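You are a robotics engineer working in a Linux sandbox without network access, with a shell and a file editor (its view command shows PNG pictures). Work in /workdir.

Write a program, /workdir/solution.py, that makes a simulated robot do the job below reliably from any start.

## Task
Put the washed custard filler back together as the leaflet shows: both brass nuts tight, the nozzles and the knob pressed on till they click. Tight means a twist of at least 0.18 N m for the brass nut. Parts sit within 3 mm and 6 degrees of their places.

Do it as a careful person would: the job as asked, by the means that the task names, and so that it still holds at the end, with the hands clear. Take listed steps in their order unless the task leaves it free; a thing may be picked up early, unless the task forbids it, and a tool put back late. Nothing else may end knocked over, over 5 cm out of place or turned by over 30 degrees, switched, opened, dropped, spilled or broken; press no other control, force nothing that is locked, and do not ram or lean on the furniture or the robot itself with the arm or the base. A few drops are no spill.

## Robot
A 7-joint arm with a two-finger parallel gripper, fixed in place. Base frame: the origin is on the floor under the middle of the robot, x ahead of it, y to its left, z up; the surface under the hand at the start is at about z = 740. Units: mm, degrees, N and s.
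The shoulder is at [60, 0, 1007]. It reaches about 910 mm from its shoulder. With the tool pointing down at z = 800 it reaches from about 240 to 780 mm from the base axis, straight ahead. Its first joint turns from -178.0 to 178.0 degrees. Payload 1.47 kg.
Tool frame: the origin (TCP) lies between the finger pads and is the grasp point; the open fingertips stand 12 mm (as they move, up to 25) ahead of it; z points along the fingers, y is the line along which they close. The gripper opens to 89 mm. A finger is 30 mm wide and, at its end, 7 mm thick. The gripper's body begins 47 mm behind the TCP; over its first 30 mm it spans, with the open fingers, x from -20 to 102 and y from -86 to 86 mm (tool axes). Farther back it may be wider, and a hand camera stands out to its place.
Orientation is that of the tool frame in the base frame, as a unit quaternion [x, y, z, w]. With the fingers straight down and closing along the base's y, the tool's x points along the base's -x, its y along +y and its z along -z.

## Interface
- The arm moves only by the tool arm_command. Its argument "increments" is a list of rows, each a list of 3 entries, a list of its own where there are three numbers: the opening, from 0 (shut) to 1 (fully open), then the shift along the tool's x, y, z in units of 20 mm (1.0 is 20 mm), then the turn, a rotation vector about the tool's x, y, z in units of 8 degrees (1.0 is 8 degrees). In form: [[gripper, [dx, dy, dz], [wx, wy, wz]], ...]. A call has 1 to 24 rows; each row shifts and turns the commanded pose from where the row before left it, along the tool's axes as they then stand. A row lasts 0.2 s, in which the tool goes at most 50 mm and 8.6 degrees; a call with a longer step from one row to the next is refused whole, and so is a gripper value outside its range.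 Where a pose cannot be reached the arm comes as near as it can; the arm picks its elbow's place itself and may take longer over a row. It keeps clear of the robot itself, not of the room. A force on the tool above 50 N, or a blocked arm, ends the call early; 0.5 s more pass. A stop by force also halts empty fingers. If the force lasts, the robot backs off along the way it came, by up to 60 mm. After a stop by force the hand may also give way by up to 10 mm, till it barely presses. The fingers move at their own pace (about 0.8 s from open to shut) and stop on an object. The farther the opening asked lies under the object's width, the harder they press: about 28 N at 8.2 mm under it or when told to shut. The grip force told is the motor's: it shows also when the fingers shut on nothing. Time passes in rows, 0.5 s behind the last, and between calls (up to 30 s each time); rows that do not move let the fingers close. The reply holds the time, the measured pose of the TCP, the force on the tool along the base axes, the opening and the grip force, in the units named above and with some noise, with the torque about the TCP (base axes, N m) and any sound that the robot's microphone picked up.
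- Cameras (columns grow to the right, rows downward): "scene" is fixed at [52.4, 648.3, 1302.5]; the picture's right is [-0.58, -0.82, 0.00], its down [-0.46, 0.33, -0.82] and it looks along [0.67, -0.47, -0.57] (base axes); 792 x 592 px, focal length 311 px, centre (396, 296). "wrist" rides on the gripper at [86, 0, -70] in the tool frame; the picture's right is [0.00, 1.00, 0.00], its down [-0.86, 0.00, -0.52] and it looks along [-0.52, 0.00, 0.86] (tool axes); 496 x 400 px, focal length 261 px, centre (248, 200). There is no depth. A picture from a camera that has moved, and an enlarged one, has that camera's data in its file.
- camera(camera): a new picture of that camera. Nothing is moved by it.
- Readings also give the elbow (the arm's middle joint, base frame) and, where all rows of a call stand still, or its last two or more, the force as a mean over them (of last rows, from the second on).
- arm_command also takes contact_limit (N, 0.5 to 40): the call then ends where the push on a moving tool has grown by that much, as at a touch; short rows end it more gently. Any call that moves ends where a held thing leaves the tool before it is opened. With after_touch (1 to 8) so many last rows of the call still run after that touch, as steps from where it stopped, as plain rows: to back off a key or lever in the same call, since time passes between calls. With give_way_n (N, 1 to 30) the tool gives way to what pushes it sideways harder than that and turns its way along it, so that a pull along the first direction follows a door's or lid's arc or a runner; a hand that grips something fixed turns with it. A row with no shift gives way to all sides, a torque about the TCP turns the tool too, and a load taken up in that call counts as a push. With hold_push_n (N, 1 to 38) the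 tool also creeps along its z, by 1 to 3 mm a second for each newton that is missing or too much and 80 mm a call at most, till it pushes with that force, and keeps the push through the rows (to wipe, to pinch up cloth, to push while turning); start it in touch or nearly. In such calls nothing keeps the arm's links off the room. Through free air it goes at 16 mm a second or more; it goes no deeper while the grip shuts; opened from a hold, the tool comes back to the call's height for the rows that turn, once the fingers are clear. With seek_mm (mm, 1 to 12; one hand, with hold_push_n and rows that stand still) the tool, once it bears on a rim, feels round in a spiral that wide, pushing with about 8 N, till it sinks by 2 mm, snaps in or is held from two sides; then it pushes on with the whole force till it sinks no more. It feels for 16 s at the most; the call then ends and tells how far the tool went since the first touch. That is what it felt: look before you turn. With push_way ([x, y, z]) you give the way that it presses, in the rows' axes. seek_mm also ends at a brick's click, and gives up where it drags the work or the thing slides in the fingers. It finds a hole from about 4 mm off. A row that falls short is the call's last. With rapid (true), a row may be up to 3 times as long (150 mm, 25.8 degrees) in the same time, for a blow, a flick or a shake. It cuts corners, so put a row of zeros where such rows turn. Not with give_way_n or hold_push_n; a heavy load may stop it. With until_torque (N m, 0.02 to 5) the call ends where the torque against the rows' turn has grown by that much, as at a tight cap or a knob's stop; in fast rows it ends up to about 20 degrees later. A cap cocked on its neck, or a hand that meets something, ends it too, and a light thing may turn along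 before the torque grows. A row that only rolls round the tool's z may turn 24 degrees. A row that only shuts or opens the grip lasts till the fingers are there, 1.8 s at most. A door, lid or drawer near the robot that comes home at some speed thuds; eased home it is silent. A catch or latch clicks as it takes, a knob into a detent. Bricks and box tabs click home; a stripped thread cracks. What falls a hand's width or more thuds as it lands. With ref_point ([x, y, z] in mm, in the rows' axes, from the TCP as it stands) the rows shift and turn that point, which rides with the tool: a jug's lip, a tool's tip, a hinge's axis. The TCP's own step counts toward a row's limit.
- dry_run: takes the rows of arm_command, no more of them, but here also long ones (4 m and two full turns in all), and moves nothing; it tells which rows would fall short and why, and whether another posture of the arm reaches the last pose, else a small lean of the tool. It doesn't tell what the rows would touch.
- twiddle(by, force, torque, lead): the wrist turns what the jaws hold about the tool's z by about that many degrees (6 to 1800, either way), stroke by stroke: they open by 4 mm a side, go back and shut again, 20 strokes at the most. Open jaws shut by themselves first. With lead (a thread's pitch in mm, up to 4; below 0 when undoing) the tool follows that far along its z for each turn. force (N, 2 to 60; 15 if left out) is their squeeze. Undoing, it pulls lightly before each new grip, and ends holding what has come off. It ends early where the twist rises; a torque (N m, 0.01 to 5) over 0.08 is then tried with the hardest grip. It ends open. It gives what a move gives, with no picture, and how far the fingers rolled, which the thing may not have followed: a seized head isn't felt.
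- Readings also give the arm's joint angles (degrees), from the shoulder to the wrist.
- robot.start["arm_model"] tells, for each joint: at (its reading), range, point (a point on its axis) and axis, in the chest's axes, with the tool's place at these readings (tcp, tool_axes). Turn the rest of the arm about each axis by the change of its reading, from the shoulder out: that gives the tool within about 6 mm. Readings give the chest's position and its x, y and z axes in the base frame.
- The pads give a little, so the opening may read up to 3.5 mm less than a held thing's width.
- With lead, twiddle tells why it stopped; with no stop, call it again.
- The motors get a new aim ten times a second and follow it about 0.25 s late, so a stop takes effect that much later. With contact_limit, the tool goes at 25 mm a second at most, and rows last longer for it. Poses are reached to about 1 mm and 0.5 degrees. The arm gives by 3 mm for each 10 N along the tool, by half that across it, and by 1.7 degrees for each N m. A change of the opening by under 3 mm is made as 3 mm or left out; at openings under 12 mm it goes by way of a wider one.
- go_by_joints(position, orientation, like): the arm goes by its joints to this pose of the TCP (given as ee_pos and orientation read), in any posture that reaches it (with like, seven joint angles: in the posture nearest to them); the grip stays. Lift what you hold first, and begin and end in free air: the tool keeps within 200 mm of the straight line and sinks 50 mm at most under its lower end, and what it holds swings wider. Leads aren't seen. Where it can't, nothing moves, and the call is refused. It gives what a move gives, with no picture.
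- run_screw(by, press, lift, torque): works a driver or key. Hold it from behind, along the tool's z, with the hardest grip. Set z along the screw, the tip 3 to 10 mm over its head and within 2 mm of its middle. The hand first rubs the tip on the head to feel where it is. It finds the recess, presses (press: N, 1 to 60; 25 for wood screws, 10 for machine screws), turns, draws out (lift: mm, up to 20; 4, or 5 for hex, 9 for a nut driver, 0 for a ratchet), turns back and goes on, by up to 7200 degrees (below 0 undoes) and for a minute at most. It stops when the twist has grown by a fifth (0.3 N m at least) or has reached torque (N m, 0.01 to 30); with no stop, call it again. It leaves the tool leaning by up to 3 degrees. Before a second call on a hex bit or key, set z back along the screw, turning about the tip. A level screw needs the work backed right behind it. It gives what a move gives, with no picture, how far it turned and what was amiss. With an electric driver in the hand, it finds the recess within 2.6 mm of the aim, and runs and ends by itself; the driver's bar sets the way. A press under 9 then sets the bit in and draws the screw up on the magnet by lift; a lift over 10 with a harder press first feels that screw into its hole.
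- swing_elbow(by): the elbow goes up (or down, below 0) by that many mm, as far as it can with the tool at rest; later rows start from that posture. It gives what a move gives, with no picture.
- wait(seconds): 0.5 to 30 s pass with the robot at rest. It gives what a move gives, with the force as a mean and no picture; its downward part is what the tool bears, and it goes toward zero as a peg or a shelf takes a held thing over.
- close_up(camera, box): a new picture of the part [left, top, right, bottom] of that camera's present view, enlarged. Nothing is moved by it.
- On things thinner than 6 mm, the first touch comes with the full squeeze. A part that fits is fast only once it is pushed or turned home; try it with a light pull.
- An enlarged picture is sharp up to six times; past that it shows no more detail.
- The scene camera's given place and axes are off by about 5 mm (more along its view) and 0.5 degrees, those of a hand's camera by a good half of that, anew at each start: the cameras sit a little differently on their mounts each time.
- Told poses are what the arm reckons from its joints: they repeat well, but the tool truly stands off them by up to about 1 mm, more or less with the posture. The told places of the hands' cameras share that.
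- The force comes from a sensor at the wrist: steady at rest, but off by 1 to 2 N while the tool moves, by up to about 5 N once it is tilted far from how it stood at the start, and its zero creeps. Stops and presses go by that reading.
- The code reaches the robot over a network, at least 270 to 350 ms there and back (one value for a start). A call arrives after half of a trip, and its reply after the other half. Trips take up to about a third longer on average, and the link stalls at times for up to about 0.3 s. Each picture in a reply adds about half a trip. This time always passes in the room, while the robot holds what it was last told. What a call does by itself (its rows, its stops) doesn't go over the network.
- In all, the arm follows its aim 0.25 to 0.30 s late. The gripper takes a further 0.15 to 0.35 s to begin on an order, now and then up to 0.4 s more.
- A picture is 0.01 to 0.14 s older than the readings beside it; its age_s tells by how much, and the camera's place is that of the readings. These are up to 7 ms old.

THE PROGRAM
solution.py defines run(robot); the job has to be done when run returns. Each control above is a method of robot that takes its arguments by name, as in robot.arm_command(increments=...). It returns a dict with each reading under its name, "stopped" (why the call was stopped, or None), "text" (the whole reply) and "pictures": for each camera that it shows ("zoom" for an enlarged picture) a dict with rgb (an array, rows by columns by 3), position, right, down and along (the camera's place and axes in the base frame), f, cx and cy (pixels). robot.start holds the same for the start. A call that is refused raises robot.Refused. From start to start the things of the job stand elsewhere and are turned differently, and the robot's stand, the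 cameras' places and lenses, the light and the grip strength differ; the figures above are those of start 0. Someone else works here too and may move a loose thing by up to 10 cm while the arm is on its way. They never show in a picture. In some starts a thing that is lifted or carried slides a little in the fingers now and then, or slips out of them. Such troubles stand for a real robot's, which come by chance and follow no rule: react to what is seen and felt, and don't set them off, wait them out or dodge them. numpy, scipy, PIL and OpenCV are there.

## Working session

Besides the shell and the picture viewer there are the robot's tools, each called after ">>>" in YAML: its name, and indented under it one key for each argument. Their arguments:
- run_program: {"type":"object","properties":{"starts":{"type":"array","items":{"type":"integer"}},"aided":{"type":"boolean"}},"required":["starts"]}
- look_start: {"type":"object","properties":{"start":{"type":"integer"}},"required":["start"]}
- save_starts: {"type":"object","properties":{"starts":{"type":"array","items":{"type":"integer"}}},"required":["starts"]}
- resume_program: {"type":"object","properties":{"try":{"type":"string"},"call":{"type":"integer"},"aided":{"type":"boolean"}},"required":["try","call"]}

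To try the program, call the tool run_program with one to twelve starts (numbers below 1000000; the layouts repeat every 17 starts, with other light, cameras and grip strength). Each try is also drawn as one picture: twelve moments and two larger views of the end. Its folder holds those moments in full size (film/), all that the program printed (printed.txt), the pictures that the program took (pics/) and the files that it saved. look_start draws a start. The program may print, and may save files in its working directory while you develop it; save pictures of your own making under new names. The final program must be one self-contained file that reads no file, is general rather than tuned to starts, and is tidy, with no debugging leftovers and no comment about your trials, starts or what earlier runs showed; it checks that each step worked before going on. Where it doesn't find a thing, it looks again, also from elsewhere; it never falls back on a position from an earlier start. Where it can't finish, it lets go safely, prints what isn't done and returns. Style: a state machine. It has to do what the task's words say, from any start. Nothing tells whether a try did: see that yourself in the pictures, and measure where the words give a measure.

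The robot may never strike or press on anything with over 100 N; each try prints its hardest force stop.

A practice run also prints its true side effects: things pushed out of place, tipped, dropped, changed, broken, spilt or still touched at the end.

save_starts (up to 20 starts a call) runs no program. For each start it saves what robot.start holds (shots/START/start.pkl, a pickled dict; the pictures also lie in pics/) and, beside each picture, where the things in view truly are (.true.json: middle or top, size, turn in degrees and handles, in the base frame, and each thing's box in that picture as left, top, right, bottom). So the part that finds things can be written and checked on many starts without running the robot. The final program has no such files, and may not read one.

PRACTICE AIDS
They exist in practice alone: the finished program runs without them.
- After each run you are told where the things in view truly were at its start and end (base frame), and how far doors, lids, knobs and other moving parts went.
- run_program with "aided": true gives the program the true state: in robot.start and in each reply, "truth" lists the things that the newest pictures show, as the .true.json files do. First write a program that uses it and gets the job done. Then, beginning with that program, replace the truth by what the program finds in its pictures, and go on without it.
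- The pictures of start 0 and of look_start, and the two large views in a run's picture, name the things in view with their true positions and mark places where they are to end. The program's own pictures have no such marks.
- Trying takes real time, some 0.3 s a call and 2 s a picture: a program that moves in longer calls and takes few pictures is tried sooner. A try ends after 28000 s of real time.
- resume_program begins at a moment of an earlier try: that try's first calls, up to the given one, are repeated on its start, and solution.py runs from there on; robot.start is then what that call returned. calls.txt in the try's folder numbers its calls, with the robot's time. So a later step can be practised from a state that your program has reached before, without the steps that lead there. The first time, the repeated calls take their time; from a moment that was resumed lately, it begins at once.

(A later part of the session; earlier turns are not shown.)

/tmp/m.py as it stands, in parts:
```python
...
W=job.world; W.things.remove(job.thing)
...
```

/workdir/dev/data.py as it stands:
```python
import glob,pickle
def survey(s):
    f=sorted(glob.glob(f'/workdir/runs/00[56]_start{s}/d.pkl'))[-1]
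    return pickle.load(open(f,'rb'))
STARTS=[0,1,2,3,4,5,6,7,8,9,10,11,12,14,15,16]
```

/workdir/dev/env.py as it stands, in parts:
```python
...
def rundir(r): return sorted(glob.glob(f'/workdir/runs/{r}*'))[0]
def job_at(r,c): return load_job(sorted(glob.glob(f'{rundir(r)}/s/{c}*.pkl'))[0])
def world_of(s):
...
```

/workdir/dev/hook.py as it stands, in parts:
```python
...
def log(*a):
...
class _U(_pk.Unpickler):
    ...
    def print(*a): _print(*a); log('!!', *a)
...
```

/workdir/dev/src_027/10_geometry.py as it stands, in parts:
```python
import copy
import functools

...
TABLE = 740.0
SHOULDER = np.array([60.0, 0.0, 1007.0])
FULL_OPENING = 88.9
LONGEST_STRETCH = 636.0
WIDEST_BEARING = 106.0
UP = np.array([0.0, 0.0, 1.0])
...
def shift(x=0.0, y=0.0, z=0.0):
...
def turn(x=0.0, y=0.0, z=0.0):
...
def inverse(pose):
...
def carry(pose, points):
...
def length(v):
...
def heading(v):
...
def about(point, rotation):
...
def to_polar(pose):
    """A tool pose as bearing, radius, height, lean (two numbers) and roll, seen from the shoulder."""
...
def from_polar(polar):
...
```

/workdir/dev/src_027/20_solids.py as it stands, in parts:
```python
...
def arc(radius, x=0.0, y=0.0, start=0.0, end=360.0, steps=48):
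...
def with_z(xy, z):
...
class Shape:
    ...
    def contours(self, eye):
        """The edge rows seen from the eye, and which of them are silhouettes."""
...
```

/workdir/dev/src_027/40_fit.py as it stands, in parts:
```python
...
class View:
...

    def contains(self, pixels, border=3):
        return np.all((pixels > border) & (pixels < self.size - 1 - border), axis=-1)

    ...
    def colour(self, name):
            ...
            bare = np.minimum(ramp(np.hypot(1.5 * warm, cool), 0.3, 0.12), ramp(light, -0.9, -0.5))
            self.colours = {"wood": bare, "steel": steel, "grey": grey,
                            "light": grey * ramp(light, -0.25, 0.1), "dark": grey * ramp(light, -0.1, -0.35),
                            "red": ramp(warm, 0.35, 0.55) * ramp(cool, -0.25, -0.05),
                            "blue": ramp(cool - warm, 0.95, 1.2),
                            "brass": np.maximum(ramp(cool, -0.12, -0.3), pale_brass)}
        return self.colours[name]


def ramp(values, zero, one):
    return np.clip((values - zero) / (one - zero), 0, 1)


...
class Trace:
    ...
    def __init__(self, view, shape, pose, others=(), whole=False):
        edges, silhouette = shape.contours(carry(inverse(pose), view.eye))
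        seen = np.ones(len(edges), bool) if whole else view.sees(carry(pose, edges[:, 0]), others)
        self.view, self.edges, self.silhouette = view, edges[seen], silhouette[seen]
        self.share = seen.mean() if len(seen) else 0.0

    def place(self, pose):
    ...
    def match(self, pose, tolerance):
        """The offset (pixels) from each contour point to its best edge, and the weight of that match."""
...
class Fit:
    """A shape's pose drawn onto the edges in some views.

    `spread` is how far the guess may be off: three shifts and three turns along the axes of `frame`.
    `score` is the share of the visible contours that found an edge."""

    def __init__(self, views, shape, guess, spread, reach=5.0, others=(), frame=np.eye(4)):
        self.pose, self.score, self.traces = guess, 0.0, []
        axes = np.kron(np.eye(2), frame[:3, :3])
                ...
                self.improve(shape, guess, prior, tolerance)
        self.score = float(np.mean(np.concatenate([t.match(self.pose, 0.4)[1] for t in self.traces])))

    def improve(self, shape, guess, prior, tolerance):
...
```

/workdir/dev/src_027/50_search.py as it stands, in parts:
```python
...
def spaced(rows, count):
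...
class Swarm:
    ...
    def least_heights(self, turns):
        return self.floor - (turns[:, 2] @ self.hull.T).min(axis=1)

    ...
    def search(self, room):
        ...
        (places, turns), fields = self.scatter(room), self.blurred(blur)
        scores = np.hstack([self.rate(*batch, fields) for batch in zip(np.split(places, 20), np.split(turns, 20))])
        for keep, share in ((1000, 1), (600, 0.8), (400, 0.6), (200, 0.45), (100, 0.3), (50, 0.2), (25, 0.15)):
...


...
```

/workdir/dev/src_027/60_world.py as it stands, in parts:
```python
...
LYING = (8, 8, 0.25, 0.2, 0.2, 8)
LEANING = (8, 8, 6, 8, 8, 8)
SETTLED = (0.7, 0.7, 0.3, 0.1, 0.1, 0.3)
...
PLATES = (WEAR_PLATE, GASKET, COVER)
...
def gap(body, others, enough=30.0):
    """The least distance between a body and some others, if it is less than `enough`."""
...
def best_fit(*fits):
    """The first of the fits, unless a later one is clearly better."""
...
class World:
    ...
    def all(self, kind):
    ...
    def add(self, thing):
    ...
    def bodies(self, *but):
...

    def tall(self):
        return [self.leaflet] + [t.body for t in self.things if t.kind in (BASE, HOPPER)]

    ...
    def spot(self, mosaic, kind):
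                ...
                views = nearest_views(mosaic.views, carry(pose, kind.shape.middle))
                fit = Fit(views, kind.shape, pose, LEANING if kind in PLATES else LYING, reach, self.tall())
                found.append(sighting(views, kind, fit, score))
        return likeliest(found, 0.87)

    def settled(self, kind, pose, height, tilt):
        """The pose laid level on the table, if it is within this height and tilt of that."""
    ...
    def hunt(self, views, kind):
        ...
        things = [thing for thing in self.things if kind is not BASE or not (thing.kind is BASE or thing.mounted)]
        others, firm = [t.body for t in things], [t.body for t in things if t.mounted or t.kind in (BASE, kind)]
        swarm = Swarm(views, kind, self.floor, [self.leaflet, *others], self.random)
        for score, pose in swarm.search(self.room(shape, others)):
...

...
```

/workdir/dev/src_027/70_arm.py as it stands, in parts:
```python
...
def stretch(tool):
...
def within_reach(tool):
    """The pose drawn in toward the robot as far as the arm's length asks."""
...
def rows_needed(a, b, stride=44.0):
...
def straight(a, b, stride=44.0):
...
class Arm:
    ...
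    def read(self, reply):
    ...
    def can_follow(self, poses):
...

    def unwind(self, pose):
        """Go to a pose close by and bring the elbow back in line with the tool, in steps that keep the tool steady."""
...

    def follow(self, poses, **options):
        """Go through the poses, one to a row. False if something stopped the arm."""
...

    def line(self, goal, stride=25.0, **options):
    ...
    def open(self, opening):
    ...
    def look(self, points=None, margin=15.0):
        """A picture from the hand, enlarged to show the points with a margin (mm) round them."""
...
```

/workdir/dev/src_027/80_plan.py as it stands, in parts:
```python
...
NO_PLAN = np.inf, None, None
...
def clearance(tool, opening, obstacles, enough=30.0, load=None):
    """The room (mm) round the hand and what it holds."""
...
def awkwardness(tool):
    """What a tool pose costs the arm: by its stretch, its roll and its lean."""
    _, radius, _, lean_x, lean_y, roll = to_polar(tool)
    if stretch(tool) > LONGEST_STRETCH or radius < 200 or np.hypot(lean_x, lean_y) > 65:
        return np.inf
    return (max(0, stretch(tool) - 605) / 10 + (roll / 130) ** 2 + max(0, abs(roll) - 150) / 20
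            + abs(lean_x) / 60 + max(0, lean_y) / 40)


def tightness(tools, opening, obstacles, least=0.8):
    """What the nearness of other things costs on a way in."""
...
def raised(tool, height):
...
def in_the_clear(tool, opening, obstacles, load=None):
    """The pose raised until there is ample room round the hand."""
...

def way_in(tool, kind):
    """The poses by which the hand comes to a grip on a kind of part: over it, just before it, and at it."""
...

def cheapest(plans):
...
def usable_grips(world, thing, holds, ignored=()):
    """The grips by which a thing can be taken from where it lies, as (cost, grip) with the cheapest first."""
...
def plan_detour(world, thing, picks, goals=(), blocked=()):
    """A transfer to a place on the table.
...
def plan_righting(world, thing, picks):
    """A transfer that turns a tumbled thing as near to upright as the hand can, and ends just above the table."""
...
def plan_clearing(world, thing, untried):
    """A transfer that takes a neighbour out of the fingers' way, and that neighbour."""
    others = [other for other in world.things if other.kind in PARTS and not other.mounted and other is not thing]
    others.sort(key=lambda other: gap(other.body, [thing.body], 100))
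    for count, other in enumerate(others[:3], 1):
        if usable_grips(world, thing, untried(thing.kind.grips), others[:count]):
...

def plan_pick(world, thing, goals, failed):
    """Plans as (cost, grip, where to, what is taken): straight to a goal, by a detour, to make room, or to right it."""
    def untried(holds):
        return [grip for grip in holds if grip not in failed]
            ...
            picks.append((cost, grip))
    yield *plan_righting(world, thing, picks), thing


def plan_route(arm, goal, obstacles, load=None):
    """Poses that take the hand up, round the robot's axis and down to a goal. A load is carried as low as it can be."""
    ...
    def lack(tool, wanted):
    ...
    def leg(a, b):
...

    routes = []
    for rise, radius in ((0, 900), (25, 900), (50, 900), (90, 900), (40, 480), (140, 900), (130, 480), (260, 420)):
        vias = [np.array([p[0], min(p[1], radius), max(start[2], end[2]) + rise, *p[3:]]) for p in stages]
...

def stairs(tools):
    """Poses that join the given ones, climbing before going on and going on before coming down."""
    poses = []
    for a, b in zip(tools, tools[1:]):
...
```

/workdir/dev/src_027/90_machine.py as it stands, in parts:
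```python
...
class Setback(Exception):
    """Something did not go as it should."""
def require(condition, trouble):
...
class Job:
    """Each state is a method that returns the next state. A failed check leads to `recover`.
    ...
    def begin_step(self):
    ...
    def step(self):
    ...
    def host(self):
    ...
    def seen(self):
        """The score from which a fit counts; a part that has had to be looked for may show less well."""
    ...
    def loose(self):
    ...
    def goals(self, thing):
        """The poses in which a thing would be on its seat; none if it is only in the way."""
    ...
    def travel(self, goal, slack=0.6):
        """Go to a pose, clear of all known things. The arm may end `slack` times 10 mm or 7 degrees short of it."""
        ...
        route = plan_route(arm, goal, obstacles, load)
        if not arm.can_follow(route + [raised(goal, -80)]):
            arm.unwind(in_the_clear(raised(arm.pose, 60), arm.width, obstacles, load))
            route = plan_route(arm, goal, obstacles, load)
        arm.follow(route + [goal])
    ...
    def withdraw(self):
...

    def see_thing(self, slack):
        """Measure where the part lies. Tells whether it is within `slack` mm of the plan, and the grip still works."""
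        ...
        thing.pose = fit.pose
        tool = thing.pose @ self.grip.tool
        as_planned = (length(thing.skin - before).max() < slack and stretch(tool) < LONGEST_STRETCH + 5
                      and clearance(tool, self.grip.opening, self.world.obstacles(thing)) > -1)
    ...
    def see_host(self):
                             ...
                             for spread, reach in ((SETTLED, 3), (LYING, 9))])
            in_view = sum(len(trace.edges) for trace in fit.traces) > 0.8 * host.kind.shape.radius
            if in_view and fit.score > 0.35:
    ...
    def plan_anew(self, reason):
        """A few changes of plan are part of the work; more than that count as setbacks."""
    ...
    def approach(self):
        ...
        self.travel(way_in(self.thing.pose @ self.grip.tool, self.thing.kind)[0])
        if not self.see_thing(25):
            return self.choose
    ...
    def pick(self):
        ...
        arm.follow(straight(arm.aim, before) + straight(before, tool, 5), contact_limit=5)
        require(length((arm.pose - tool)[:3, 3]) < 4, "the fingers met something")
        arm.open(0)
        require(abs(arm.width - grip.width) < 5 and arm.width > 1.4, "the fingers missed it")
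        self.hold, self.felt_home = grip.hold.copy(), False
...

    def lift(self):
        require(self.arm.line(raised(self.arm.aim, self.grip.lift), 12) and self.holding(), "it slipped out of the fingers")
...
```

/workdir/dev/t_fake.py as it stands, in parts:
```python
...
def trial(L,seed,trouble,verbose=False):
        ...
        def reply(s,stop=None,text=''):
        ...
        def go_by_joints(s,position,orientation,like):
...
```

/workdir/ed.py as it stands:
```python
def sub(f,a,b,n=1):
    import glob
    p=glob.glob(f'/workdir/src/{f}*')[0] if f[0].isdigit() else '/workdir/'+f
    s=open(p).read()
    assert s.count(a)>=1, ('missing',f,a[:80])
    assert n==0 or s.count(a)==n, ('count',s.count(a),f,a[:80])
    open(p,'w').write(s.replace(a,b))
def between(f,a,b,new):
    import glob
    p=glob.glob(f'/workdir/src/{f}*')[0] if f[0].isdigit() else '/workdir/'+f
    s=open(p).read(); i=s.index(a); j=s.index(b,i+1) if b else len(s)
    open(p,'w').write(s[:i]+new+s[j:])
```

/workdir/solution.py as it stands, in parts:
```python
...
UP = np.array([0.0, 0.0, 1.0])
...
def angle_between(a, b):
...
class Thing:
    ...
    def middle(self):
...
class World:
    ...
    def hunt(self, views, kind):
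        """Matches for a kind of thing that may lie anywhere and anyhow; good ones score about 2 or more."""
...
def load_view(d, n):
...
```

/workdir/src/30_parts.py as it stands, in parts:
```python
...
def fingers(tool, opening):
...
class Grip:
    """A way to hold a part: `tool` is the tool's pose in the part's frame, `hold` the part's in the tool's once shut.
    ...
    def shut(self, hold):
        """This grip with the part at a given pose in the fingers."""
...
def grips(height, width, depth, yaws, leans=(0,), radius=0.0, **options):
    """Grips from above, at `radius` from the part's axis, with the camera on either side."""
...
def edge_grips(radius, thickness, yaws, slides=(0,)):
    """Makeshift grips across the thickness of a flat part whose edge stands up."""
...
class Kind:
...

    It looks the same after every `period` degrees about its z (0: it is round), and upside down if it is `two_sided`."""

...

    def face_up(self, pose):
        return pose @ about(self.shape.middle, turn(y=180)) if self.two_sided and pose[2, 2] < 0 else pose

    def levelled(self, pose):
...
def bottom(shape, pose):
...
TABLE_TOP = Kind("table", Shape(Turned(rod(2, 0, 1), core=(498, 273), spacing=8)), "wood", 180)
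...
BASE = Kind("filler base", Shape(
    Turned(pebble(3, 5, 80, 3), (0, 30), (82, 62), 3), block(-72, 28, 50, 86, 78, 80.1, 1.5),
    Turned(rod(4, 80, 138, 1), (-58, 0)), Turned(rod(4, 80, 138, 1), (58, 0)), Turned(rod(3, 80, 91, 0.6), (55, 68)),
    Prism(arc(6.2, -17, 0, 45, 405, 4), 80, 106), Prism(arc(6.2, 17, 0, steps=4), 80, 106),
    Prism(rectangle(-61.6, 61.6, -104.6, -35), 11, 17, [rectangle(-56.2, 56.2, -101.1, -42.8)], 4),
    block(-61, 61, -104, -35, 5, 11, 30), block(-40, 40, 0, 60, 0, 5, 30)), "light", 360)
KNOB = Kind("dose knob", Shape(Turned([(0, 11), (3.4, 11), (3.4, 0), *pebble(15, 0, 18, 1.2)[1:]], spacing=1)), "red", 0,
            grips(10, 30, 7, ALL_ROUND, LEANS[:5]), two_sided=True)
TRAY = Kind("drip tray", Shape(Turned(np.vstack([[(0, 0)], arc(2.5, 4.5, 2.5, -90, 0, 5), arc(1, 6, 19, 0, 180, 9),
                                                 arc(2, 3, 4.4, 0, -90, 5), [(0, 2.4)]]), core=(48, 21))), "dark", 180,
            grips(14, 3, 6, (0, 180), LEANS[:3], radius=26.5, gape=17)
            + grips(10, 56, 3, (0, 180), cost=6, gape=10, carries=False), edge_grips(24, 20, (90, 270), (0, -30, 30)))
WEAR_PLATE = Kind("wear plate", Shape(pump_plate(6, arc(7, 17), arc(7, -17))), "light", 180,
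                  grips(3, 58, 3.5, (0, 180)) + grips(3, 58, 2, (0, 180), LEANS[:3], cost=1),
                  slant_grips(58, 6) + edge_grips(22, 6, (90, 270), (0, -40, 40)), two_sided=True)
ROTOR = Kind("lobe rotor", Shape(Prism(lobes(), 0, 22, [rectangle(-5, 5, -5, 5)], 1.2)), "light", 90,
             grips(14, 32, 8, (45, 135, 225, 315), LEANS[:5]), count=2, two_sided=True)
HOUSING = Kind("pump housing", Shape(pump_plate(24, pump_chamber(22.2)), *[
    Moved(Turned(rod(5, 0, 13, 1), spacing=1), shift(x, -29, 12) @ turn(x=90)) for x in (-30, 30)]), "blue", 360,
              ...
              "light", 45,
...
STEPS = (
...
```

```bash
cd /workdir && export OMP_NUM_THREADS=1 && cat > /tmp/e.py <<'E'
from ed import *
sub('10','import copy\n','import contextlib\nimport copy\n')
sub('10','LONGEST_STRETCH = 636.0\n','SHORTEST_STRETCH, LONGEST_STRETCH = 170.0, 636.0\n')
# parts
sub('30','''    It looks the same after every `period` degrees about its z (0: it is round), and upside down if it is `two_sided`."""''',
'''    It looks the same after every `period` degrees about its z (0: it is round).
    If it is `two_sided`, it also looks the same upside down, at least from afar."""''')
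sub('30','''    def face_up(self, pose):
        return pose @ about(self.shape.middle, turn(y=180)) if self.two_sided and pose[2, 2] < 0 else pose
''','''    def overturned(self, pose):
        return pose @ about(self.shape.middle, turn(y=180))

    def face_up(self, pose):
        return self.overturned(pose) if self.two_sided and pose[2, 2] < -0.3 else pose
''')
sub('30','''            + grips(10, 56, 3, (0, 180), cost=6, gape=10, carries=False), edge_grips(24, 20, (90, 270), (0, -30, 30)))''',
'''            + grips(10, 56, 3, (0, 180), cost=6, gape=10, carries=False),
            edge_grips(24, 20, (90, 270), (0, -30, 30)), two_sided=True)''')
# views
between('40','            self.colours = {"wood"','\n\ndef ramp','''            colours = {"wood": bare, "steel": steel, "grey": grey,
                       "light": grey * ramp(light, -0.25, 0.1), "dark": grey * ramp(light, -0.1, -0.35),
                       "red": ramp(warm, 0.35, 0.55) * ramp(cool, -0.25, -0.05), "blue": ramp(cool - warm, 0.95, 1.2),
                       "brass": np.maximum(ramp(cool, -0.12, -0.3), pale_brass)}
            self.colours = {name: colours[name]}
        return self.colours[name]
''')
sub('40','''    `score` is the share of the visible contours that found an edge."""''','''    `score` is the share of the `count` visible contour points that found an edge."""''')
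sub('40','self.pose, self.score, self.traces = guess, 0.0, []','self.pose, self.score, self.count, self.traces = guess, 0.0, 0, []')
sub('40','''        self.score = float(np.mean(np.concatenate([t.match(self.pose, 0.4)[1] for t in self.traces])))
''','''        weights = np.concatenate([trace.match(self.pose, 0.4)[1] for trace in self.traces])
        self.score, self.count = float(weights.mean()), len(weights)
''')
sub('40','''        self.view, self.edges, self.silhouette = view, edges[seen], silhouette[seen]
        self.share = seen.mean() if len(seen) else 0.0
''','''        self.view, self.edges = view, edges[seen]
''')
sub('40','edges, silhouette = shape.contours(carry(inverse(pose), view.eye))','edges, _ = shape.contours(carry(inverse(pose), view.eye))')
sub('50','np.split(places, 20), np.split(turns, 20)','np.split(places, 80), np.split(turns, 80)')
# world
sub('60','''                fit = Fit(views, kind.shape, pose, LEANING if kind in PLATES else LYING, reach, self.tall())
''','''                spreads = [LYING] + [LEANING] * (kind in PLATES)
                fit = best_fit(*[Fit(views, kind.shape, pose, spread, reach, self.tall()) for spread in spreads])
''')
sub('60','''        others, firm = [t.body for t in things], [t.body for t in things if t.mounted or t.kind in (BASE, kind)]
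''','''        others = [thing.body for thing in things]
        firm = [thing.body for thing in things if thing.mounted or thing.kind in (BASE, kind)
                or Fit(views, *thing.body, SETTLED, 3, self.bodies(thing)).score > 0.45]
''')
# arm
between('70','    def unwind','    def follow','''    def twisted(self):
        """Whether the elbow or the wrist has wandered far out of line with the tool."""
        return abs(self.joints[2]) > 60 or abs(self.joints[4]) > 90

    def unwind(self):
        """Bring the arm back in line with the tool, in steps that keep the tool steady."""
        bearing, *_, roll = to_polar(self.pose)
        place, orientation = self.pose[:3, 3].tolist(), Rotation.from_matrix(self.pose[:3, :3]).as_quat().tolist()
        for joints in np.linspace(self.joints, [bearing, 0, 0, 100, 0, 70, -roll], 4)[1:]:
            with contextlib.suppress(self.robot.Refused):
                self.read(self.robot.go_by_joints(position=place, orientation=orientation, like=joints.tolist()))

''')
# planning
sub('80','''    if stretch(tool) > LONGEST_STRETCH or radius < 200 or np.hypot(lean_x, lean_y) > 65:
        return np.inf
    return (max(0, stretch(tool) - 605) / 10 + (roll / 130) ** 2 + max(0, abs(roll) - 150) / 20
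            + abs(lean_x) / 60 + max(0, lean_y) / 40)''','''    reach = stretch(tool)
    if not SHORTEST_STRETCH < reach < LONGEST_STRETCH or radius < 200 or np.hypot(lean_x, lean_y) > 65:
        return np.inf
    return (max(0, reach - 605, 210 - reach) / 10 + (roll / 130) ** 2 + max(0, abs(roll) - 150) / 20
            + abs(lean_x) / 60 + max(0, lean_y) / 40)''')
sub('80','''def way_in(tool, kind):''','''def elbow_room(arm, obstacles, load=None):
    """A pose near by at which the upper arm stands upright, so that the arm can change its posture freely."""
    bearing, _, height, *attitude = to_polar(arm.pose)
    polar = [bearing, 500, height + 60, *attitude] if load else [bearing, 500, TABLE + 350, 0, 0, 0]
    return in_the_clear(within_reach(from_polar(polar)), arm.width, obstacles, load)


def way_in(tool, kind):''')
sub('80','''def plan_pick(world, thing, goals, failed):
    """Plans as (cost, grip, where to, what is taken): straight to a goal, by a detour, to make room, or to right it."""
''','''def plan_drag(world, thing):
    """A stroke in which the shut fingertips slide a hemmed-in thing to a roomier place, as (cost, touch, where to)."""
    shape, skin, obstacles = thing.kind.shape, thing.skin, world.obstacles(thing) + world.supports
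    cramped, strokes = gap(thing.body, obstacles, 45), []
    for way in with_z(arc(1, steps=24), 0):
        for distance in range(10, 161, 10):
            rest = shift(*distance * way) @ thing.pose
            room = gap((shape, rest), obstacles, 45)
            if room < min(cramped, 2) - 2 or not world.on_table(thing.middle + distance * way, 50):
                break
            strokes += [(distance / 8 - room, rest)] * bool(room > cramped + 4)
    frames = [inverse(thing.pose) @ shift(*top) @ turn(z=yaw) @ turn(x=180)
              for top in spaced(skin[skin[:, 2] > skin[:, 2].max() - 2], 7) for yaw in range(0, 360, 20)]
    touches = [Grip(frame @ shift(14 * np.sign(lean)), 0, 0, lean, cost=length(frame[:3, 3] - shape.middle) / 10,
                    gape=0, carries=False) for frame in frames for lean in (0, 25, -25)]
    picks = usable_grips(world, thing, touches)
    for _, rest in sorted(strokes, key=lambda stroke: stroke[0])[:40]:
        for cost, touch in picks[:40]:
            tools = straight(thing.pose @ touch.tool, rest @ touch.tool, 12) + way_in(rest @ touch.tool, thing.kind)
            if awkwardness(tools[-1]) + tightness(tools, 0, obstacles) < np.inf:
                return cost, touch, rest
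    return NO_PLAN


def plan_pick(world, thing, goals, failed):
    """Plans as (cost, grip, where to, what is taken), from the plainest on.

    They take a thing straight to a goal or by a detour, make room for the fingers, right it, or slide it free."""
''')
sub('80','''    yield *plan_righting(world, thing, picks), thing
''','''    yield *plan_righting(world, thing, picks), thing
    yield *plan_drag(world, thing), thing
''')
between('80','    routes = []\n','\n\ndef stairs','''    def under_way(tool):
        return all(rows_needed(shift(z=(at - tool)[2, 3]) @ tool, at) > 0.4 for at, _ in ends)

    routes = []
    for rise, radius in ((0, 900), (25, 900), (50, 900), (90, 900), (40, 480), (140, 900), (130, 480), (260, 420)):
        vias = [np.array([p[0], min(p[1], radius), max(start[2], end[2]) + rise, *p[3:]]) for p in stages]
        route = [tool for a, b in zip([start, *vias], [*vias, end]) for tool in leg(a, b)]
        routes.append((max([0] + [lack(tool, 25) for tool in route]) + len(routes), route))
        if cheapest(routes)[0] < len(routes):
            break
    route = cheapest(routes)[1]
    across = list(filter(under_way, route))
    if not load or not across:
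        return route
    heights = np.array([start[2], *map(sunk, across), end[2]])
    heights = np.minimum(np.maximum.accumulate(heights), np.maximum.accumulate(heights[::-1])[::-1])
    low = stairs([shift(z=height - tool[2, 3]) @ tool for height, tool in zip(heights, [arm.aim, *across, goal])])
    return low if all(lack(tool, 8) < 2 for tool in low) else route
''')
sub('60','''    def tall(self):''','''    def on_table(self, point, border):
        return np.all(np.abs(carry(inverse(self.table), point)[:2]) < TABLE_TOP.shape.high[:2] - border)

    def tall(self):''')
# machine
sub('90','''        if not arm.can_follow(route + [raised(goal, -80)]):
            arm.unwind(in_the_clear(raised(arm.pose, 60), arm.width, obstacles, load))
''','''        if (arm.twisted() and not held) or not arm.can_follow(route + [raised(goal, -80)]):
            arm.follow(plan_route(arm, elbow_room(arm, obstacles, load), obstacles, load))
            require(not arm.stopped, arm.stopped)
            arm.unwind()
''')
between('90','    def see_thing','        tool = thing.pose @ self.grip.tool\n        as_planned','''    def measure(self, thing):
        """A fit of a thing that lies near the hand. Which side of the knob is up shows by its bore."""
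        kind, others = thing.kind, self.world.bodies(thing)
        view = self.arm.look(thing.skin)
        guesses = [(self.world.settled(kind, thing.pose, 3, 25), LYING, 5)] * (kind not in PLATES)
        guesses += [(thing.pose, LEANING, 5), (thing.pose, LEANING, 9)]
        fits = [best_fit(*[Fit([view], kind.shape, *guess, others) for guess in guesses])]
        if kind is KNOB:
            fits.append(Fit([view], kind.shape, kind.overturned(fits[0].pose), SETTLED, 2, others))
        return max(fits, key=lambda fit: (fit.score - 0.45) * fit.count)

    def see_neighbours(self):
        for other in self.world.neighbours(self.thing):
            if gap(other.body, [self.thing.body]) < 20:
                fit = self.measure(other)
                other.pose = fit.pose if fit.score > 0.5 and fit.count > 2 * other.kind.shape.radius else other.pose

    def see_thing(self, slack):
        """Measure where the part lies. Tells whether it is within `slack` mm of the plan, and the grip still works."""
        thing, before = self.thing, self.thing.skin
        fit = self.measure(thing)
        require(fit.score > self.seen, "it is not where it was")
        thing.pose = fit.pose
''')
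sub('90','sum(len(trace.edges) for trace in fit.traces) > 0.8','fit.count > 0.8')
sub('90','''        if not self.see_thing(25):''','''        self.see_neighbours()
        if not self.see_thing(25):''')
sub('80','''    others = [other for other in world.things if other.kind in PARTS and not other.mounted and other is not thing]
    others.sort(key=lambda other: gap(other.body, [thing.body], 100))
''','''    others = world.neighbours(thing)
''')
sub('60','''    def on_table(self''','''    def neighbours(self, thing):
        """The other loose parts, with the nearest first."""
        others = [other for other in self.things if other.kind in PARTS and not other.mounted and other is not thing]
        return sorted(others, key=lambda other: gap(other.body, [thing.body], 100))

    def on_table(self''')
sub('90','''        require(length((arm.pose - tool)[:3, 3]) < 4, "the fingers met something")
        arm.open(0)
''','''        short = length((arm.pose - tool)[:3, 3])
        if thing.kind is TRAY and grip.carries and self.setbacks and 8 < short < 15:
            return self.turn_over
        require(short < 4, "the fingers met something")
        if not grip.width:
            return self.drag
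        arm.open(0)
''')
sub('90','''    def lift(self):''','''    def turn_over(self):
        """The finger that should have gone into the tray has landed on its bottom."""
        self.thing.pose = TRAY.overturned(self.thing.pose)
        self.withdraw()
        self.plan_anew("it lies upside down")
        return self.choose

    def drag(self):
        arm, rest = self.arm, self.host.pose @ self.seat
        stroke = straight(arm.aim, shift(*(rest - self.thing.pose)[:2, 3]) @ arm.aim, 5)
        arm.follow([arm.aim] * 4 + stroke, hold_push_n=6, push_way=(-arm.aim[2, :3]).tolist())
        self.thing.pose = rest
        self.withdraw()
        self.plan_anew("it is still hemmed in")
        return self.search

    def lift(self):''')
E
PYTHONPATH=. python3 /tmp/e.py && grep -n "silhouette\|\.share\|on_level\|\.force" src/*.py | cut -c1-140; cat > /tmp/a.py <<'E'
__name__='x'
exec(open('/workdir/dev/env.py').read())
for lean in (0,25,-25):
    g=Grip(turn(x=180)@shift(14*np.sign(lean)),0,0,lean,gape=0)
    P=np.vstack([carry(p,s.skin) for s,p in fingers(g.tool,0)]); print(lean,P[P[:,2]<P[:,2].min()+0.3].mean(0))
for r,c in (('027_start79','183_choose'),('027_start75','493_choose')):
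    j=job_at(r,c); t=j.loose()[0]; t0=time.time()
    for p in plan_pick(j.world,t,j.goals(t),[]):
        print(r,p[0],p[3].kind.name,round(time.time()-t0,1))
        if p[1]: print('  ',p[1].width,to_polar(t.pose@p[1].tool),(t.pose@p[1].frame)[:3,3]-t.middle,(p[2]-t.pose)[:3,3],gap((t.kind.shape,p[2]),j.world.obstacles(t),50)); t.pose=p[2]; print(len(usable_grips(j.world,t,t.kind.grips))); break
j=job_at('027_start76','182_set_down'); W=j.world
picks=[(0,j.grip.shut(j.hold))]
_,level,rest=plan_detour(W,j.thing,picks,blocked=j.loose())
goal=raised(rest@inverse(j.hold),j.grip.lift); load=(j.thing.kind.shape,j.hold); obs=W.obstacles(j.thing)
R=plan_route(j.arm,goal,obs,load)
print([(round(p[2,3]),round(clearance(p,j.arm.width,obs,30,load))) for p in R])
E
python3 /tmp/a.py; python3 /tmp/m.py | grep peak
```

```text
src/20_solids.py:173:        """The edge rows seen from the eye, and which of them are silhouettes."""
src/20_solids.py:175:        silhouette = facing[:, 0] != facing[:, 1]
src/20_solids.py:176:        index = np.flatnonzero(silhouette | (self.sharp & facing[:, 0]))
src/20_solids.py:178:        return self.edges[index], silhouette[index]
src/40_fit.py:36:    def on_level(self, pixels, height):
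src/50_search.py:69:        edges, silhouette = shape.contours(shape.middle + 350 * side)
src/50_search.py:70:        lines, rim = spaced(edges, 64), edges[silhouette]
src/70_arm.py:56:        self.force = np.array(reply.get("mean force", reply["contact_force"]), float)
0 [ 0. -0.  0.]
25 [-2.55 -2.46  0.  ]
-25 [2.55 2.46 0.  ]
027_start79 inf lobe rotor 0.1
027_start79 inf lobe rotor 0.3
027_start79 inf lobe rotor 1.2
027_start79 4.063829901985735 lobe rotor 3.0
   0 [ 58.83 540.46 791.58 -16.46  18.82  41.17] [-0.27 -8.86 11.  ] [-38.64 -10.35   0.  ] 16.476747512817383
4
027_start75 inf pump cover 0.4
027_start75 inf pump cover 1.4
027_start75 inf pump cover 10.6
027_start75 3.249648388556161 pump cover 12.1
   0 [ 44.55 680.43 786.57  -0.    -0.   -44.55] [-10.75  19.22  10.88] [ 84.85 -84.85   0.  ] 3.34844970703125
2
[(834, 22), (834, 23), (834, 30), (834, 30), (834, 30), (834, 30), (834, 30), (834, 30), (834, 30), (834, 30), (834, 30), (834, 30), (834, 19), (876, 30), (886, 23), (886, 21), (886, 20), (886, 24), (886, 27), (895, 16), (915, 17), (925, 15), (925, 15), (934, 24), (924, 24), (899, 23), (874, 21), (864, 23), (839, 19), (813, 18), (813, 23), (813, 23), (812, 28)]
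start peak 10 now 10
imports peak 77 now 77
module peak 136 now 136
job peak 199 now 199
hunt peak 382 now 253
mosaic peak 382 now 254
spot peak 382 now 291
table peak 382 now 324
plan peak 382 now 325
```

```bash
cd /workdir && export OMP_NUM_THREADS=1 && cat > /tmp/e.py <<'E'
from ed import *
between('40','    def on_level','    def contains','')
sub('70','''        self.force = np.array(reply.get("mean force", reply["contact_force"]), float)
''','')
sub('50','return self.floor - (turns[:, 2] @ self.hull.T).min(axis=1)','return self.floor - (np.float32(turns[:, 2]) @ np.float32(self.hull.T)).min(axis=1)')
E
PYTHONPATH=. python3 /tmp/e.py; cat dev/t_fake.py; python3 /tmp/m.py | grep peak | tail -4
```

```text
"""Logic test: kinematic fake robot, oracle vision, random troubles.  t_fake.py LAYOUT SEED TROUBLE"""
exec(open('/workdir/dev/env.py').read())
import traceback
cv2.setNumThreads(1)
def trial(L,seed,trouble,verbose=False):
    rng=np.random.default_rng(seed); W=world_of(L); TW=world_of(L); true=TW.things
    S=dict(held=None,hold=None,calls=0,pics=0,notes=[],state='')
    class R:
        class Refused(Exception): pass
        start=pickle.load(open(f'/workdir/shots/{L}/start.pkl','rb'))
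        def reply(s,stop=None,text=''):
            S['calls']+=1
            return dict(ee_pos=s.pose[:3,3].tolist(),orientation=Rotation.from_matrix(s.pose[:3,:3]).as_quat().tolist(),gripper_width=s.w,stopped=stop,text=text,contact_force=[0,0,0],**{'joint angles':[0]*6+[-s.roll]})
        def drop(s):
            t=S['held']; S['held']=None; tumble(t,t.middle,40)
        def arm_command(s,increments,contact_limit=None,hold_push_n=None,**k):
            assert 1<=len(increments)<=24
            for g,d,w in increments:
                assert 0<=g<=1 and length(np.array(d))*20<=50 and (length(np.array(w))*8<=8.6 or (abs(w[0])+abs(w[1])+length(np.array(d))<1e-9 and abs(w[2])*8<=24)),(g,d,w)
                new=s.pose@shift(*np.array(d)*20)@turn(*np.array(w)*8)
                if S['held'] is not None and contact_limit and job.engaged(new@S['hold']) and job.off_seat(new@S['hold'])[0]<min(job.step.firm,job.off_seat(s.pose@S['hold'])[0]):
                    ax=(job.host.pose@job.seat)[:3,2]; s.pose=shift(*ax*(job.step.firm-job.off_seat(new@S['hold'])[0]))@new; S['held'].pose=s.pose@S['hold']
                    return s.reply('touch')
                s.pose=new; s.roll+=wrap(to_polar(new)[5]-s.roll)
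                if abs(s.roll)>178: note('roll %.0f'%s.roll)
                if stretch(new)>645: note('stretch')
                want=g*FULL_OPENING
                if S['held'] is not None:
                    S['held'].pose=s.pose@S['hold']
                    if want>s.w: S['held']=None; s.w=want
                    elif S['state'] in('lift','carry') and rng.random()<trouble*0.02:
                        note('DROP'); s.drop(); s.w=0; return s.reply('the held thing left the tool')
                elif want<1 and s.w>1 and job.grip and S['state']!='press_down':
                    t=min(TW.all(job.thing.kind),key=lambda t:length(t.middle-job.thing.middle))
                    if length(t.middle-job.thing.middle)<5: S['held']=t; S['hold']=job.grip.hold.copy(); s.w=job.grip.width-0.5
                    else: s.w=0
                else: s.w=want
                if job.thing and S['state']!='press_down':
                    me=S['held'] or min(TW.all(job.thing.kind),key=lambda t:length(t.middle-job.thing.middle))
                    c=clearance(s.pose,s.w,TW.obstacles(me),3,(me.kind.shape,S['hold']) if S['held'] is not None and S['state'] in('carry','find_base') else None)
                    if c<-0.5: note('bump %.0f'%c)
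            text=''
            if hold_push_n and hold_push_n>=10 and job.step.kind in(KNOB,NOZZLE):
                text='heard: snap\n'
                if S['held'] is not None: s.pose=job.tool_for(0); S['held'].pose=s.pose@S['hold']
            return s.reply(None,text)
        def twiddle(s,**k):
            t=min(TW.all(NUT),key=lambda t:length(t.middle-s.pose[:3,3])); t.pose=job.host.pose@job.seat
            return s.reply(*['the twist at the wrist rose to the torque asked for']*2)
        def wait(s,**k): return s.reply()
        def dry_run(s,increments):
            assert 1<=len(increments)<=24
            return dict(text='would fall short' if rng.random()<0.03 else '')
        def go_by_joints(s,position,orientation,like):
            s.pose=shift(*position); s.pose[:3,:3]=Rotation.from_quat(orientation).as_matrix(); s.roll=-like[6]
            if S['held'] is not None: S['held'].pose=s.pose@S['hold']
            return s.reply()
    def note(m):
        m=f"{job.step.kind.name[-6:]}/{S['state']}:{m}"
        if not S['notes'] or S['notes'][-1].split(' ')[:-1]!=m.split(' ')[:-1] or ' ' not in m: S['notes'].append(m)
    def tumble(t,at,r):
        old=t.pose
        for i in range(400):
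            a=rng.uniform(0,6.3); d=rng.uniform(0.2,1)*(r+i/2)
            t.pose=shift(at[0]+d*np.cos(a),at[1]+d*np.sin(a),TABLE)@turn(z=rng.uniform(0,360))@t.kind.rests[rng.integers(len(t.kind.rests))]
            if gap(t.body,TW.obstacles(t)+TW.supports)>10 and (np.abs(carry(inverse(TW.table),t.middle)[:2])<(470,250)).all() and length(t.middle[:2])<800: return
        t.pose=old
    r=R(); job=Job(r); r.pose=job.arm.pose.copy(); r.w=88.9; r.roll=-job.arm.joints[6]; job.world=W
    def look(*a):
        S['pics']+=1; v=copy.copy(job.arm.lens); v.pose=r.pose@v.pose; v.screens=[]; return v
    job.arm.look=look
    def fit(self,views,shape,guess,spread,reach=5,*a):
        self.pose,self.score,self.traces=guess,0.1,[type('T',(),dict(edges=[0]*200))]
        for t in true:
            if t.kind.shape is shape:
                sp=t.kind.spins if t.kind.period else [turn(z=heading((inverse(t.pose)@guess)[:3,0]))]
                p=min((t.pose@x for x in sp),key=lambda p:length(rotvec(inverse(p)@guess)))
                if length(carry(p,shape.skin)-carry(guess,shape.skin)).max()<2*reach: self.pose,self.score=p,0.7
    Fit.__init__=fit
    def find(w,views,kind):
        for t in TW.all(kind):
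            if all(length(t.middle-k.middle)>8 for k in w.all(kind)) and any(v.sees(t.middle[None])[0] for v in views): return Thing(kind,t.pose.copy(),2)
    World.mosaic=lambda w,v:v; World.spot=find; World.hunt=lambda w,v,k:[t for t in [find(w,v,k)] if t]
    state=job.choose; out=[]
    globals()['print']=lambda *a: S['notes'].append('<'+' '.join(map(str,a))+'>')
    t0=time.process_time()
    try:
        while state:
            S['state']=state.__name__
            if S['state'] in('approach','pick') and rng.random()<trouble*0.15 and not job.engaged(job.thing.pose):
                t=min(TW.all(job.thing.kind),key=lambda t:length(t.middle-job.thing.middle)); tumble(t,t.middle,100); note('MOVE')
            state=job.advance(state)
    except Exception: S['notes'].append(traceback.format_exc()[-260:].replace('\n',' ').replace('^','').replace('~','').replace('  ',''))
    del globals()['print']
    return f"L{L} seed {seed} left {len(job.steps)} calls {S['calls']} pics {S['pics']} cpu {time.process_time()-t0:.0f} :: "+'; '.join(n for n in S['notes'] if verbose or not re.search('MOVE|DROP|not where it was|slipped out|assembled|left the tool',n))
import re
if __name__=='__main__':
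    from multiprocessing import Pool
    Ls=eval(sys.argv[1]); seeds=eval(sys.argv[2])
    with Pool(2) as p:
        for o in p.starmap(trial,[(L,s,float(sys.argv[3]),'-v' in sys.argv) for L in Ls for s in seeds],1): print(o)
mosaic peak 382 now 254
spot peak 382 now 291
table peak 382 now 323
plan peak 382 now 324
```

```bash
cd /workdir && export OMP_NUM_THREADS=1 && sed -i "s/self.pose,self.score,self.traces=guess,0.1,\[type('T',(),dict(edges=\[0\]\*200))\]/self.pose,self.score,self.count=guess,0.1,200/" dev/t_fake.py && timeout 560 python3 dev/t_fake.py "[13,10,0,6,8,5]" "[0]" 1 | cut -c1-700
```

```text
L13 seed 0 left 0 calls 452 pics 256 cpu 45 :: p tray/rub_in:bump -2;  plate/pick:bump -1
L10 seed 0 left 0 calls 352 pics 199 cpu 45 :: p tray/rub_in:bump -1;  plate/pick:bump -1;  plate/pick:bump -1
L0 seed 0 left 14 calls 140 pics 74 cpu 21 :: <drip tray, search: it is not to be seen>; <Not done: drip tray, wear plate, lobe rotor, lobe rotor, pump housing, pump gasket, pump cover, brass nut, brass nut, filling nozzle, filling nozzle, hopper, follower plate, hopper lid>
L6 seed 0 left 13 calls 118 pics 51 cpu 47 :: p tray/rub_in:bump -1; <wear plate, choose: there is no way to grip it>; <wear plate, choose: there is no way to grip it>; <wear plate, choose: there is no way to grip it>; <wear plate, choose: there is no way to grip it>; <wear plate, choose: there is no way to grip it>; <wear plate, choose: there is no way to grip it>; <wear plate, choose: there is no way to grip it>; <wear plate, choose: there is no way to grip it>; <Not done: wear plate, lobe rotor, lobe rotor, pump housing, pump gasket, pump cover, brass nut, brass nut, filling nozzle, filling nozzle, hopper, follower plate, hopper lid>
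L8 seed 0 left 0 calls 350 pics 183 cpu 53 :: p tray/rub_in:bump -1
L5 seed 0 left 0 calls 369 pics 203 cpu 46 :: p tray/rub_in:bump -2
```

```bash
cd /workdir && export OMP_NUM_THREADS=1 && cat > dev/t_cover.py <<'E'
"""How often is there a plan for a part that lies level at a random place near its way?"""
exec(open('/workdir/dev/env.py').read())
def one(L):
    rng=np.random.default_rng(L+int(sys.argv[2])); W=world_of(L); job=Job.__new__(Job); job.world=W; job.steps=list(STEPS); job.setbacks=0; out=[]
    while job.steps:
        t=job.loose()[0]; old=t.pose; seat=job.host.pose@job.step.seat
        for rep in range(int(sys.argv[1])):
            for i in range(300):
                s=rng.uniform(0,1)*(rep%2); at=(1-s)*old[:3,3]+s*seat[:3,3]; a=rng.uniform(0,6.3); d=rng.uniform(0.3,1)*(100+i/3)
                t.pose=shift(at[0]+d*np.cos(a),at[1]+d*np.sin(a),TABLE)@turn(z=rng.uniform(0,360))@t.kind.rests[rng.integers(len(t.kind.rests))]
                if gap(t.body,W.obstacles(t)+W.supports)>1 and W.on_table(t.middle,30): break
            k=-1
            for n,p in enumerate(plan_pick(W,t,job.goals(t),[])):
                if p[1]: k=n; break
            out.append((L,t.kind.name,k,np.round(t.middle),round(length((t.middle-SHOULDER)[:2])),np.round(carry(inverse(W.table),t.middle)[:2]),sorted([(round(gap(t.body,[o],99)),nm) for o,nm in zip(W.obstacles(t)+W.supports,['leaflet','wall']+[x.kind.name for x in W.things if x is not t]+['board']*3)])[:2]))
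        t.pose=seat; t.mounted=True; job.steps.pop(0)
    return out
if __name__=='__main__':
    from multiprocessing import Pool
    import collections
    with Pool(2) as p: R=sum(p.map(one,eval(sys.argv[3]),1),[])
    print(collections.Counter(r[2] for r in R))
    for r in R:
        if r[2] in(-1,3): print(*r)
E
timeout 570 python3 dev/t_cover.py 2 0 "range(17)"
```

```text
Counter({0: 453, 1: 39, 2: 9, 3: 6, -1: 3})
0 filling nozzle 3 [449. -73. 747.] 396 [  93. -123.] [(8, 'filler base'), (23, 'drip tray')]
1 pump cover -1 [640. 406. 752.] 708 [-379.  117.] [(-24, 'leaflet'), (8, 'board')]
2 wear plate -1 [529. -34. 743.] 470 [  9. -94.] [(-2, 'filler base'), (4, 'drip tray')]
3 brass nut 3 [604. 269. 747.] 607 [106.  -4.] [(3, 'filler base'), (26, 'hopper stand')]
6 filling nozzle 3 [578. 236. 747.] 569 [113. -41.] [(5, 'filler base'), (12, 'drip tray')]
10 lobe rotor 3 [231. 396. 751.] 431 [-100. -132.] [(4, 'filler base'), (11, 'drip tray')]
14 wear plate -1 [478. 605. 743.] 735 [-529.  -98.] [(-7, 'board'), (-4, 'board')]
14 filling nozzle 3 [451. -36. 747.] 393 [ 112. -119.] [(6, 'filler base'), (20, 'drip tray')]
15 filling nozzle 3 [305. 302. 747.] 389 [ -74. -148.] [(2, 'filler base'), (9, 'drip tray')]
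```

```bash
cd /workdir && export OMP_NUM_THREADS=1 && cat > /tmp/a.py <<'E'
__name__='x'
exec(open('/workdir/dev/t_fake.py').read())
_g=Job.give_up
def give_up(s):
    W=s.world; t=s.thing; import builtins
    builtins.print(t.middle,heading(t.pose[:3,0]),length((t.middle-SHOULDER)[:2]),carry(inverse(W.table),t.middle),sorted([(round(gap(t.body,[o],99)),nm) for o,nm in zip(W.obstacles(t)+W.supports,['leaflet','wall']+[x.kind.name for x in W.things if x is not t]+['board']*3)])[:4])
Job.give_up=give_up
print(trial(6,0,1,True)[:400])
E
python3 /tmp/a.py
```

```text
[375.83 145.58 743.  ] 118.23559996589245 347.7664420219649 [  33.08 -247.61    2.97] [(10, 'filler base'), (11, 'brass nut'), (46, 'filling nozzle'), (75, 'dose knob')]
L6 seed 0 left 13 calls 116 pics 51 cpu 48 :: e knob/pick:MOVE; <dose knob, pick: it is not where it was>; p tray/pick:MOVE; <drip tray, pick: it is not where it was>; p tray/rub_in:bump -1;  plate/carry:DROP; <wear plate, carry: the held thing left the tool>;  plate/approach:MOVE; <wear plate, carry: the held thing left the tool>;  plate/carry:DROP; <wear plate, carry: the held thing left the too
```

```bash
cd /workdir && export OMP_NUM_THREADS=1 && cat > /tmp/e.py <<'E'
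from ed import *
between('60','    def on_table','    def tall','''    def inset(self, point):
        """How far a point is from the table's edge."""
        return (TABLE_TOP.shape.high - np.abs(carry(inverse(self.table), point)))[:2].min()

''')
sub('80','not world.on_table(thing.middle + distance * way, 50)','world.inset(thing.middle + distance * way) < border')
sub('80','cramped, strokes = gap(thing.body, obstacles, 45), []','cramped, border, strokes = gap(thing.body, obstacles, 45), min(50, world.inset(thing.middle) - 3), []')
sub('dev/t_cover.py','W.on_table(t.middle,30)','W.inset(t.middle)>30')
E
PYTHONPATH=. python3 /tmp/e.py; python3 /tmp/a.py | cut -c1-200; cat > dev/inject2.py <<'E'
import os,re
N=int(re.findall(r'\d+',os.getcwd())[-1]); rng=np.random.default_rng(N); done=set()
_carry,_choose,_measure=Job.carry,Job.choose,Job.measure; blind=[False]
def choose(self):
    k=self.step.kind
    if ('f',k) not in done and ((k is KNOB and N%3==0) or (k is TRAY and N%3==1)):
        done.add(('f',k)); t=self.loose()[0]; t.pose=k.overturned(t.pose); blind[0]=k is KNOB; log('INJECTED flip',k.name)
    return _choose(self)
def measure(self,thing):
    f=_measure(self,thing)
    if blind[0] and thing.kind is KNOB and f.pose[2,2]>0: f.pose=KNOB.overturned(f.pose)
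    return f
def carry_(self):
    blind[0]=False; k=self.thing.kind; arm=self.arm
    if len(self.steps) not in done and k in (ROTOR,NUT,NOZZLE,COVER,GASKET,WEAR_PLATE,HOUSING):
        done.add(len(self.steps))
        if rng.random()<0.3:
            base=self.world.all(BASE)[0]; side=rng.integers(3)
            out=base.pose[:3,:3]@[(1,0,0),(-1,0,0),(0,1,0)][side]
            wall=carry(base.pose,[(85,rng.uniform(-20,80),0),(-85,rng.uniform(-20,80),0),(rng.uniform(-70,70),95,0)][side])
            part=arm.pose@self.hold; skin=carry(part,k.shape.skin); mid=carry(part,k.shape.middle)
            d=wall+out*(3-((skin-mid)@out).min())-mid; tool=shift(d[0],d[1],-15)@arm.pose
            obs=self.world.obstacles(self.thing)
            while clearance(tool,self.grip.opening+4,obs,10)<8 or gap((k.shape,tool@self.hold),obs)<2: tool=shift(z=5)@tool
            if stretch(tool)<LONGEST_STRETCH and tool[2,3]<880:
                self.travel(raised(tool,70)); arm.line(tool,10,contact_limit=5)
                log('INJECTED wall drop',k.name,side,'height',round(bottom(k.shape,arm.pose@self.hold)-TABLE))
                arm.open(self.grip.opening+4); arm.open(0); raise Setback('injected wall drop')
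    return _carry(self)
carry_.__name__='carry'
Job.carry,Job.choose,Job.measure=carry_,choose,measure
_give=Job.give_up
def give_up(self):
    _give(self)
    if self.step.kind in (KNOB,TRAY,ROTOR,NUT,NOZZLE,FOLLOWER):
        self.steps.pop(0); self.begin_step(); return self.choose
Job.give_up=give_up
_adv=Job.advance; T0=_time.time()
def advance(self,state):
    return None if _time.time()-T0>4300 else _adv(self,state)
Job.advance=advance
E
python3 build.py noscrew code=dev/inject2.py; cat dev/t_replay.py | head -40
```

```text
[375.83 145.58 743.  ] 118.23559996589245 347.7664420219649 [  33.08 -247.61    2.97] [(10, 'filler base'), (11, 'brass nut'), (46, 'filling nozzle'), (75, 'dose knob')]
L6 seed 0 left 13 calls 116 pics 51 cpu 50 :: e knob/pick:MOVE; <dose knob, pick: it is not where it was>; p tray/pick:MOVE; <drip tray, pick: it is not where it was>; p tray/rub_in:bump -1;  plate/ca
"""Replays the survey part (sweep, calibrate, take_stock, choose) on recorded views."""
exec(open('/workdir/dev/env.py').read())
import re
for r in sys.argv[1:]:
    d=rundir(r); s=int(d.split('start')[1]); ns=sorted(int(f.split('/')[-1][:-4]) for f in glob.glob(d+'/v/*.pkl'))
    class R:
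        class Refused(Exception): pass
        start=pickle.load(open(f'/workdir/shots/{s%17}/start.pkl','rb'))
    job=Job(R()); it=iter(ns)
    job.travel=lambda g,**k: None
    def look(*a):
        v=load_view(d,next(it)); v.pose=v.told@job.arm.correction; return v
    job.arm.look=look
    st=job.sweep; t=time.time()
    while st.__name__ not in('approach','recover'): st=job.advance(st)
    print(r,st.__name__,round(time.time()-t),[(t.kind.name[-6:],t.middle.round().astype(int).tolist()) for t in job.world.things])
```

```bash
cd /workdir && export OMP_NUM_THREADS=1 && python3 dev/t_replay.py 027_start30 027_start74 027_start79 | cut -c1-620; cat > /tmp/a.py <<'E'
__name__='x'
exec(open('/workdir/dev/env.py').read())
for r,c,ns in (('027_start75','64_search',(68,72)),('027_start76','64_search',(68,72))):
    j=job_at(r,c); W=j.world; W.things.remove(j.thing); t0=time.time()
    print([(round(h.score,2),h.middle.round(1).tolist()) for h in W.hunt([load_view(rundir(r),n) for n in ns],KNOB)][:4],time.time()-t0)
j=job_at('027_start30','199_approach'); j.arm.look=lambda *a: load_view(rundir('027_start30'),202)
j.see_neighbours(); c=j.world.all(COVER)[0]; print(c.middle,angle_between(c.pose[:3,2],UP)); print(j.see_thing(25)); print(j.choose(),j.thing.kind.name)
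E
python3 /tmp/a.py; tail -c 300 solution.py; grep -c INJECTED solution.py
```

```text
027_start30 approach 40 [('r base', [371, 415, 808]), ('ousing', [237, 564, 751]), ('gasket', [90, 665, 753]), (' plate', [684, 216, 768]), (' plate', [35, 594, 754]), ('er lid', [599, 25, 756]), (' cover', [106, 734, 763]), ('p tray', [533, 159, 749]), ('e knob', [446, 296, 748]), ('hopper', [624, 408, 799]), (' stand', [549, 315, 749]), (' rotor', [201, 441, 750]), (' rotor', [213, 347, 750]), ('ss nut', [306, 258, 746]), ('ss nut', [36, 461, 746]), ('nozzle', [471, 244, 746]), ('nozzle', [378, 193, 746])]
027_start74 approach 38 [('r base', [473, 276, 809]), ('ousing', [362, 459, 752]), ('gasket', [203, 547, 754]), (' plate', [650, 396, 769]), (' plate', [137, 484, 759]), ('er lid', [702, -59, 757]), (' cover', [196, 678, 755]), ('p tray', [581, 22, 750]), ('e knob', [361, 165, 749]), ('hopper', [777, 308, 800]), (' stand', [654, 211, 750]), (' rotor', [245, 373, 751]), (' rotor', [308, 327, 751]), ('ss nut', [320, 225, 747]), ('ss nut', [185, 348, 747]), ('nozzle', [502, 133, 747]), ('nozzle', [576, 113, 747])]
027_start79 approach 36 [('r base', [378, 339, 809]), ('ousing', [305, 539, 752]), ('gasket', [91, 590, 755]), (' plate', [698, 103, 770]), (' plate', [34, 520, 759]), ('er lid', [605, -8, 757]), (' cover', [73, 693, 759]), ('p tray', [499, 94, 750]), ('e knob', [135, 409, 749]), ('hopper', [589, 438, 801]), (' stand', [548, 243, 750]), (' rotor', [188, 496, 752]), (' rotor', [252, 199, 752]), ('ss nut', [266, 417, 747]), ('ss nut', [240, 463, 747]), ('nozzle', [429, 117, 747]), ('nozzle', [399, 157, 748])]
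[(np.float64(2.43), [592.5, 333.5, 827.4]), (np.float64(2.61), [592.2, 333.4, 829.2]), (np.float64(2.34), [593.3, 334.0, 830.7]), (np.float64(2.29), [593.3, 334.1, 830.7])] 4.44914984703064
[(np.float64(2.45), [321.5, 329.4, 826.6]), (np.float64(2.38), [320.6, 328.3, 827.0]), (np.float64(2.37), [321.3, 329.3, 826.8]), (np.float64(2.5), [320.5, 329.5, 829.5])] 4.414628744125366
[104.75 733.15 764.17] 0.2463075842193611
False
<bound method Job.approach of <x.Job object at 0x7ff1786a39d0>> pump cover
, UP)))
                log('    correction', pstr(job.arm.correction))
    except Exception:
        log(_tb.format_exc()); print(_tb.format_exc()[-600:])
    _save(job, 'end')
    print('left', len(job.steps), 't', _S['clock'], 'real', round(_time.time() - t0), 'cpu', round(_time.process_time()))
1
```

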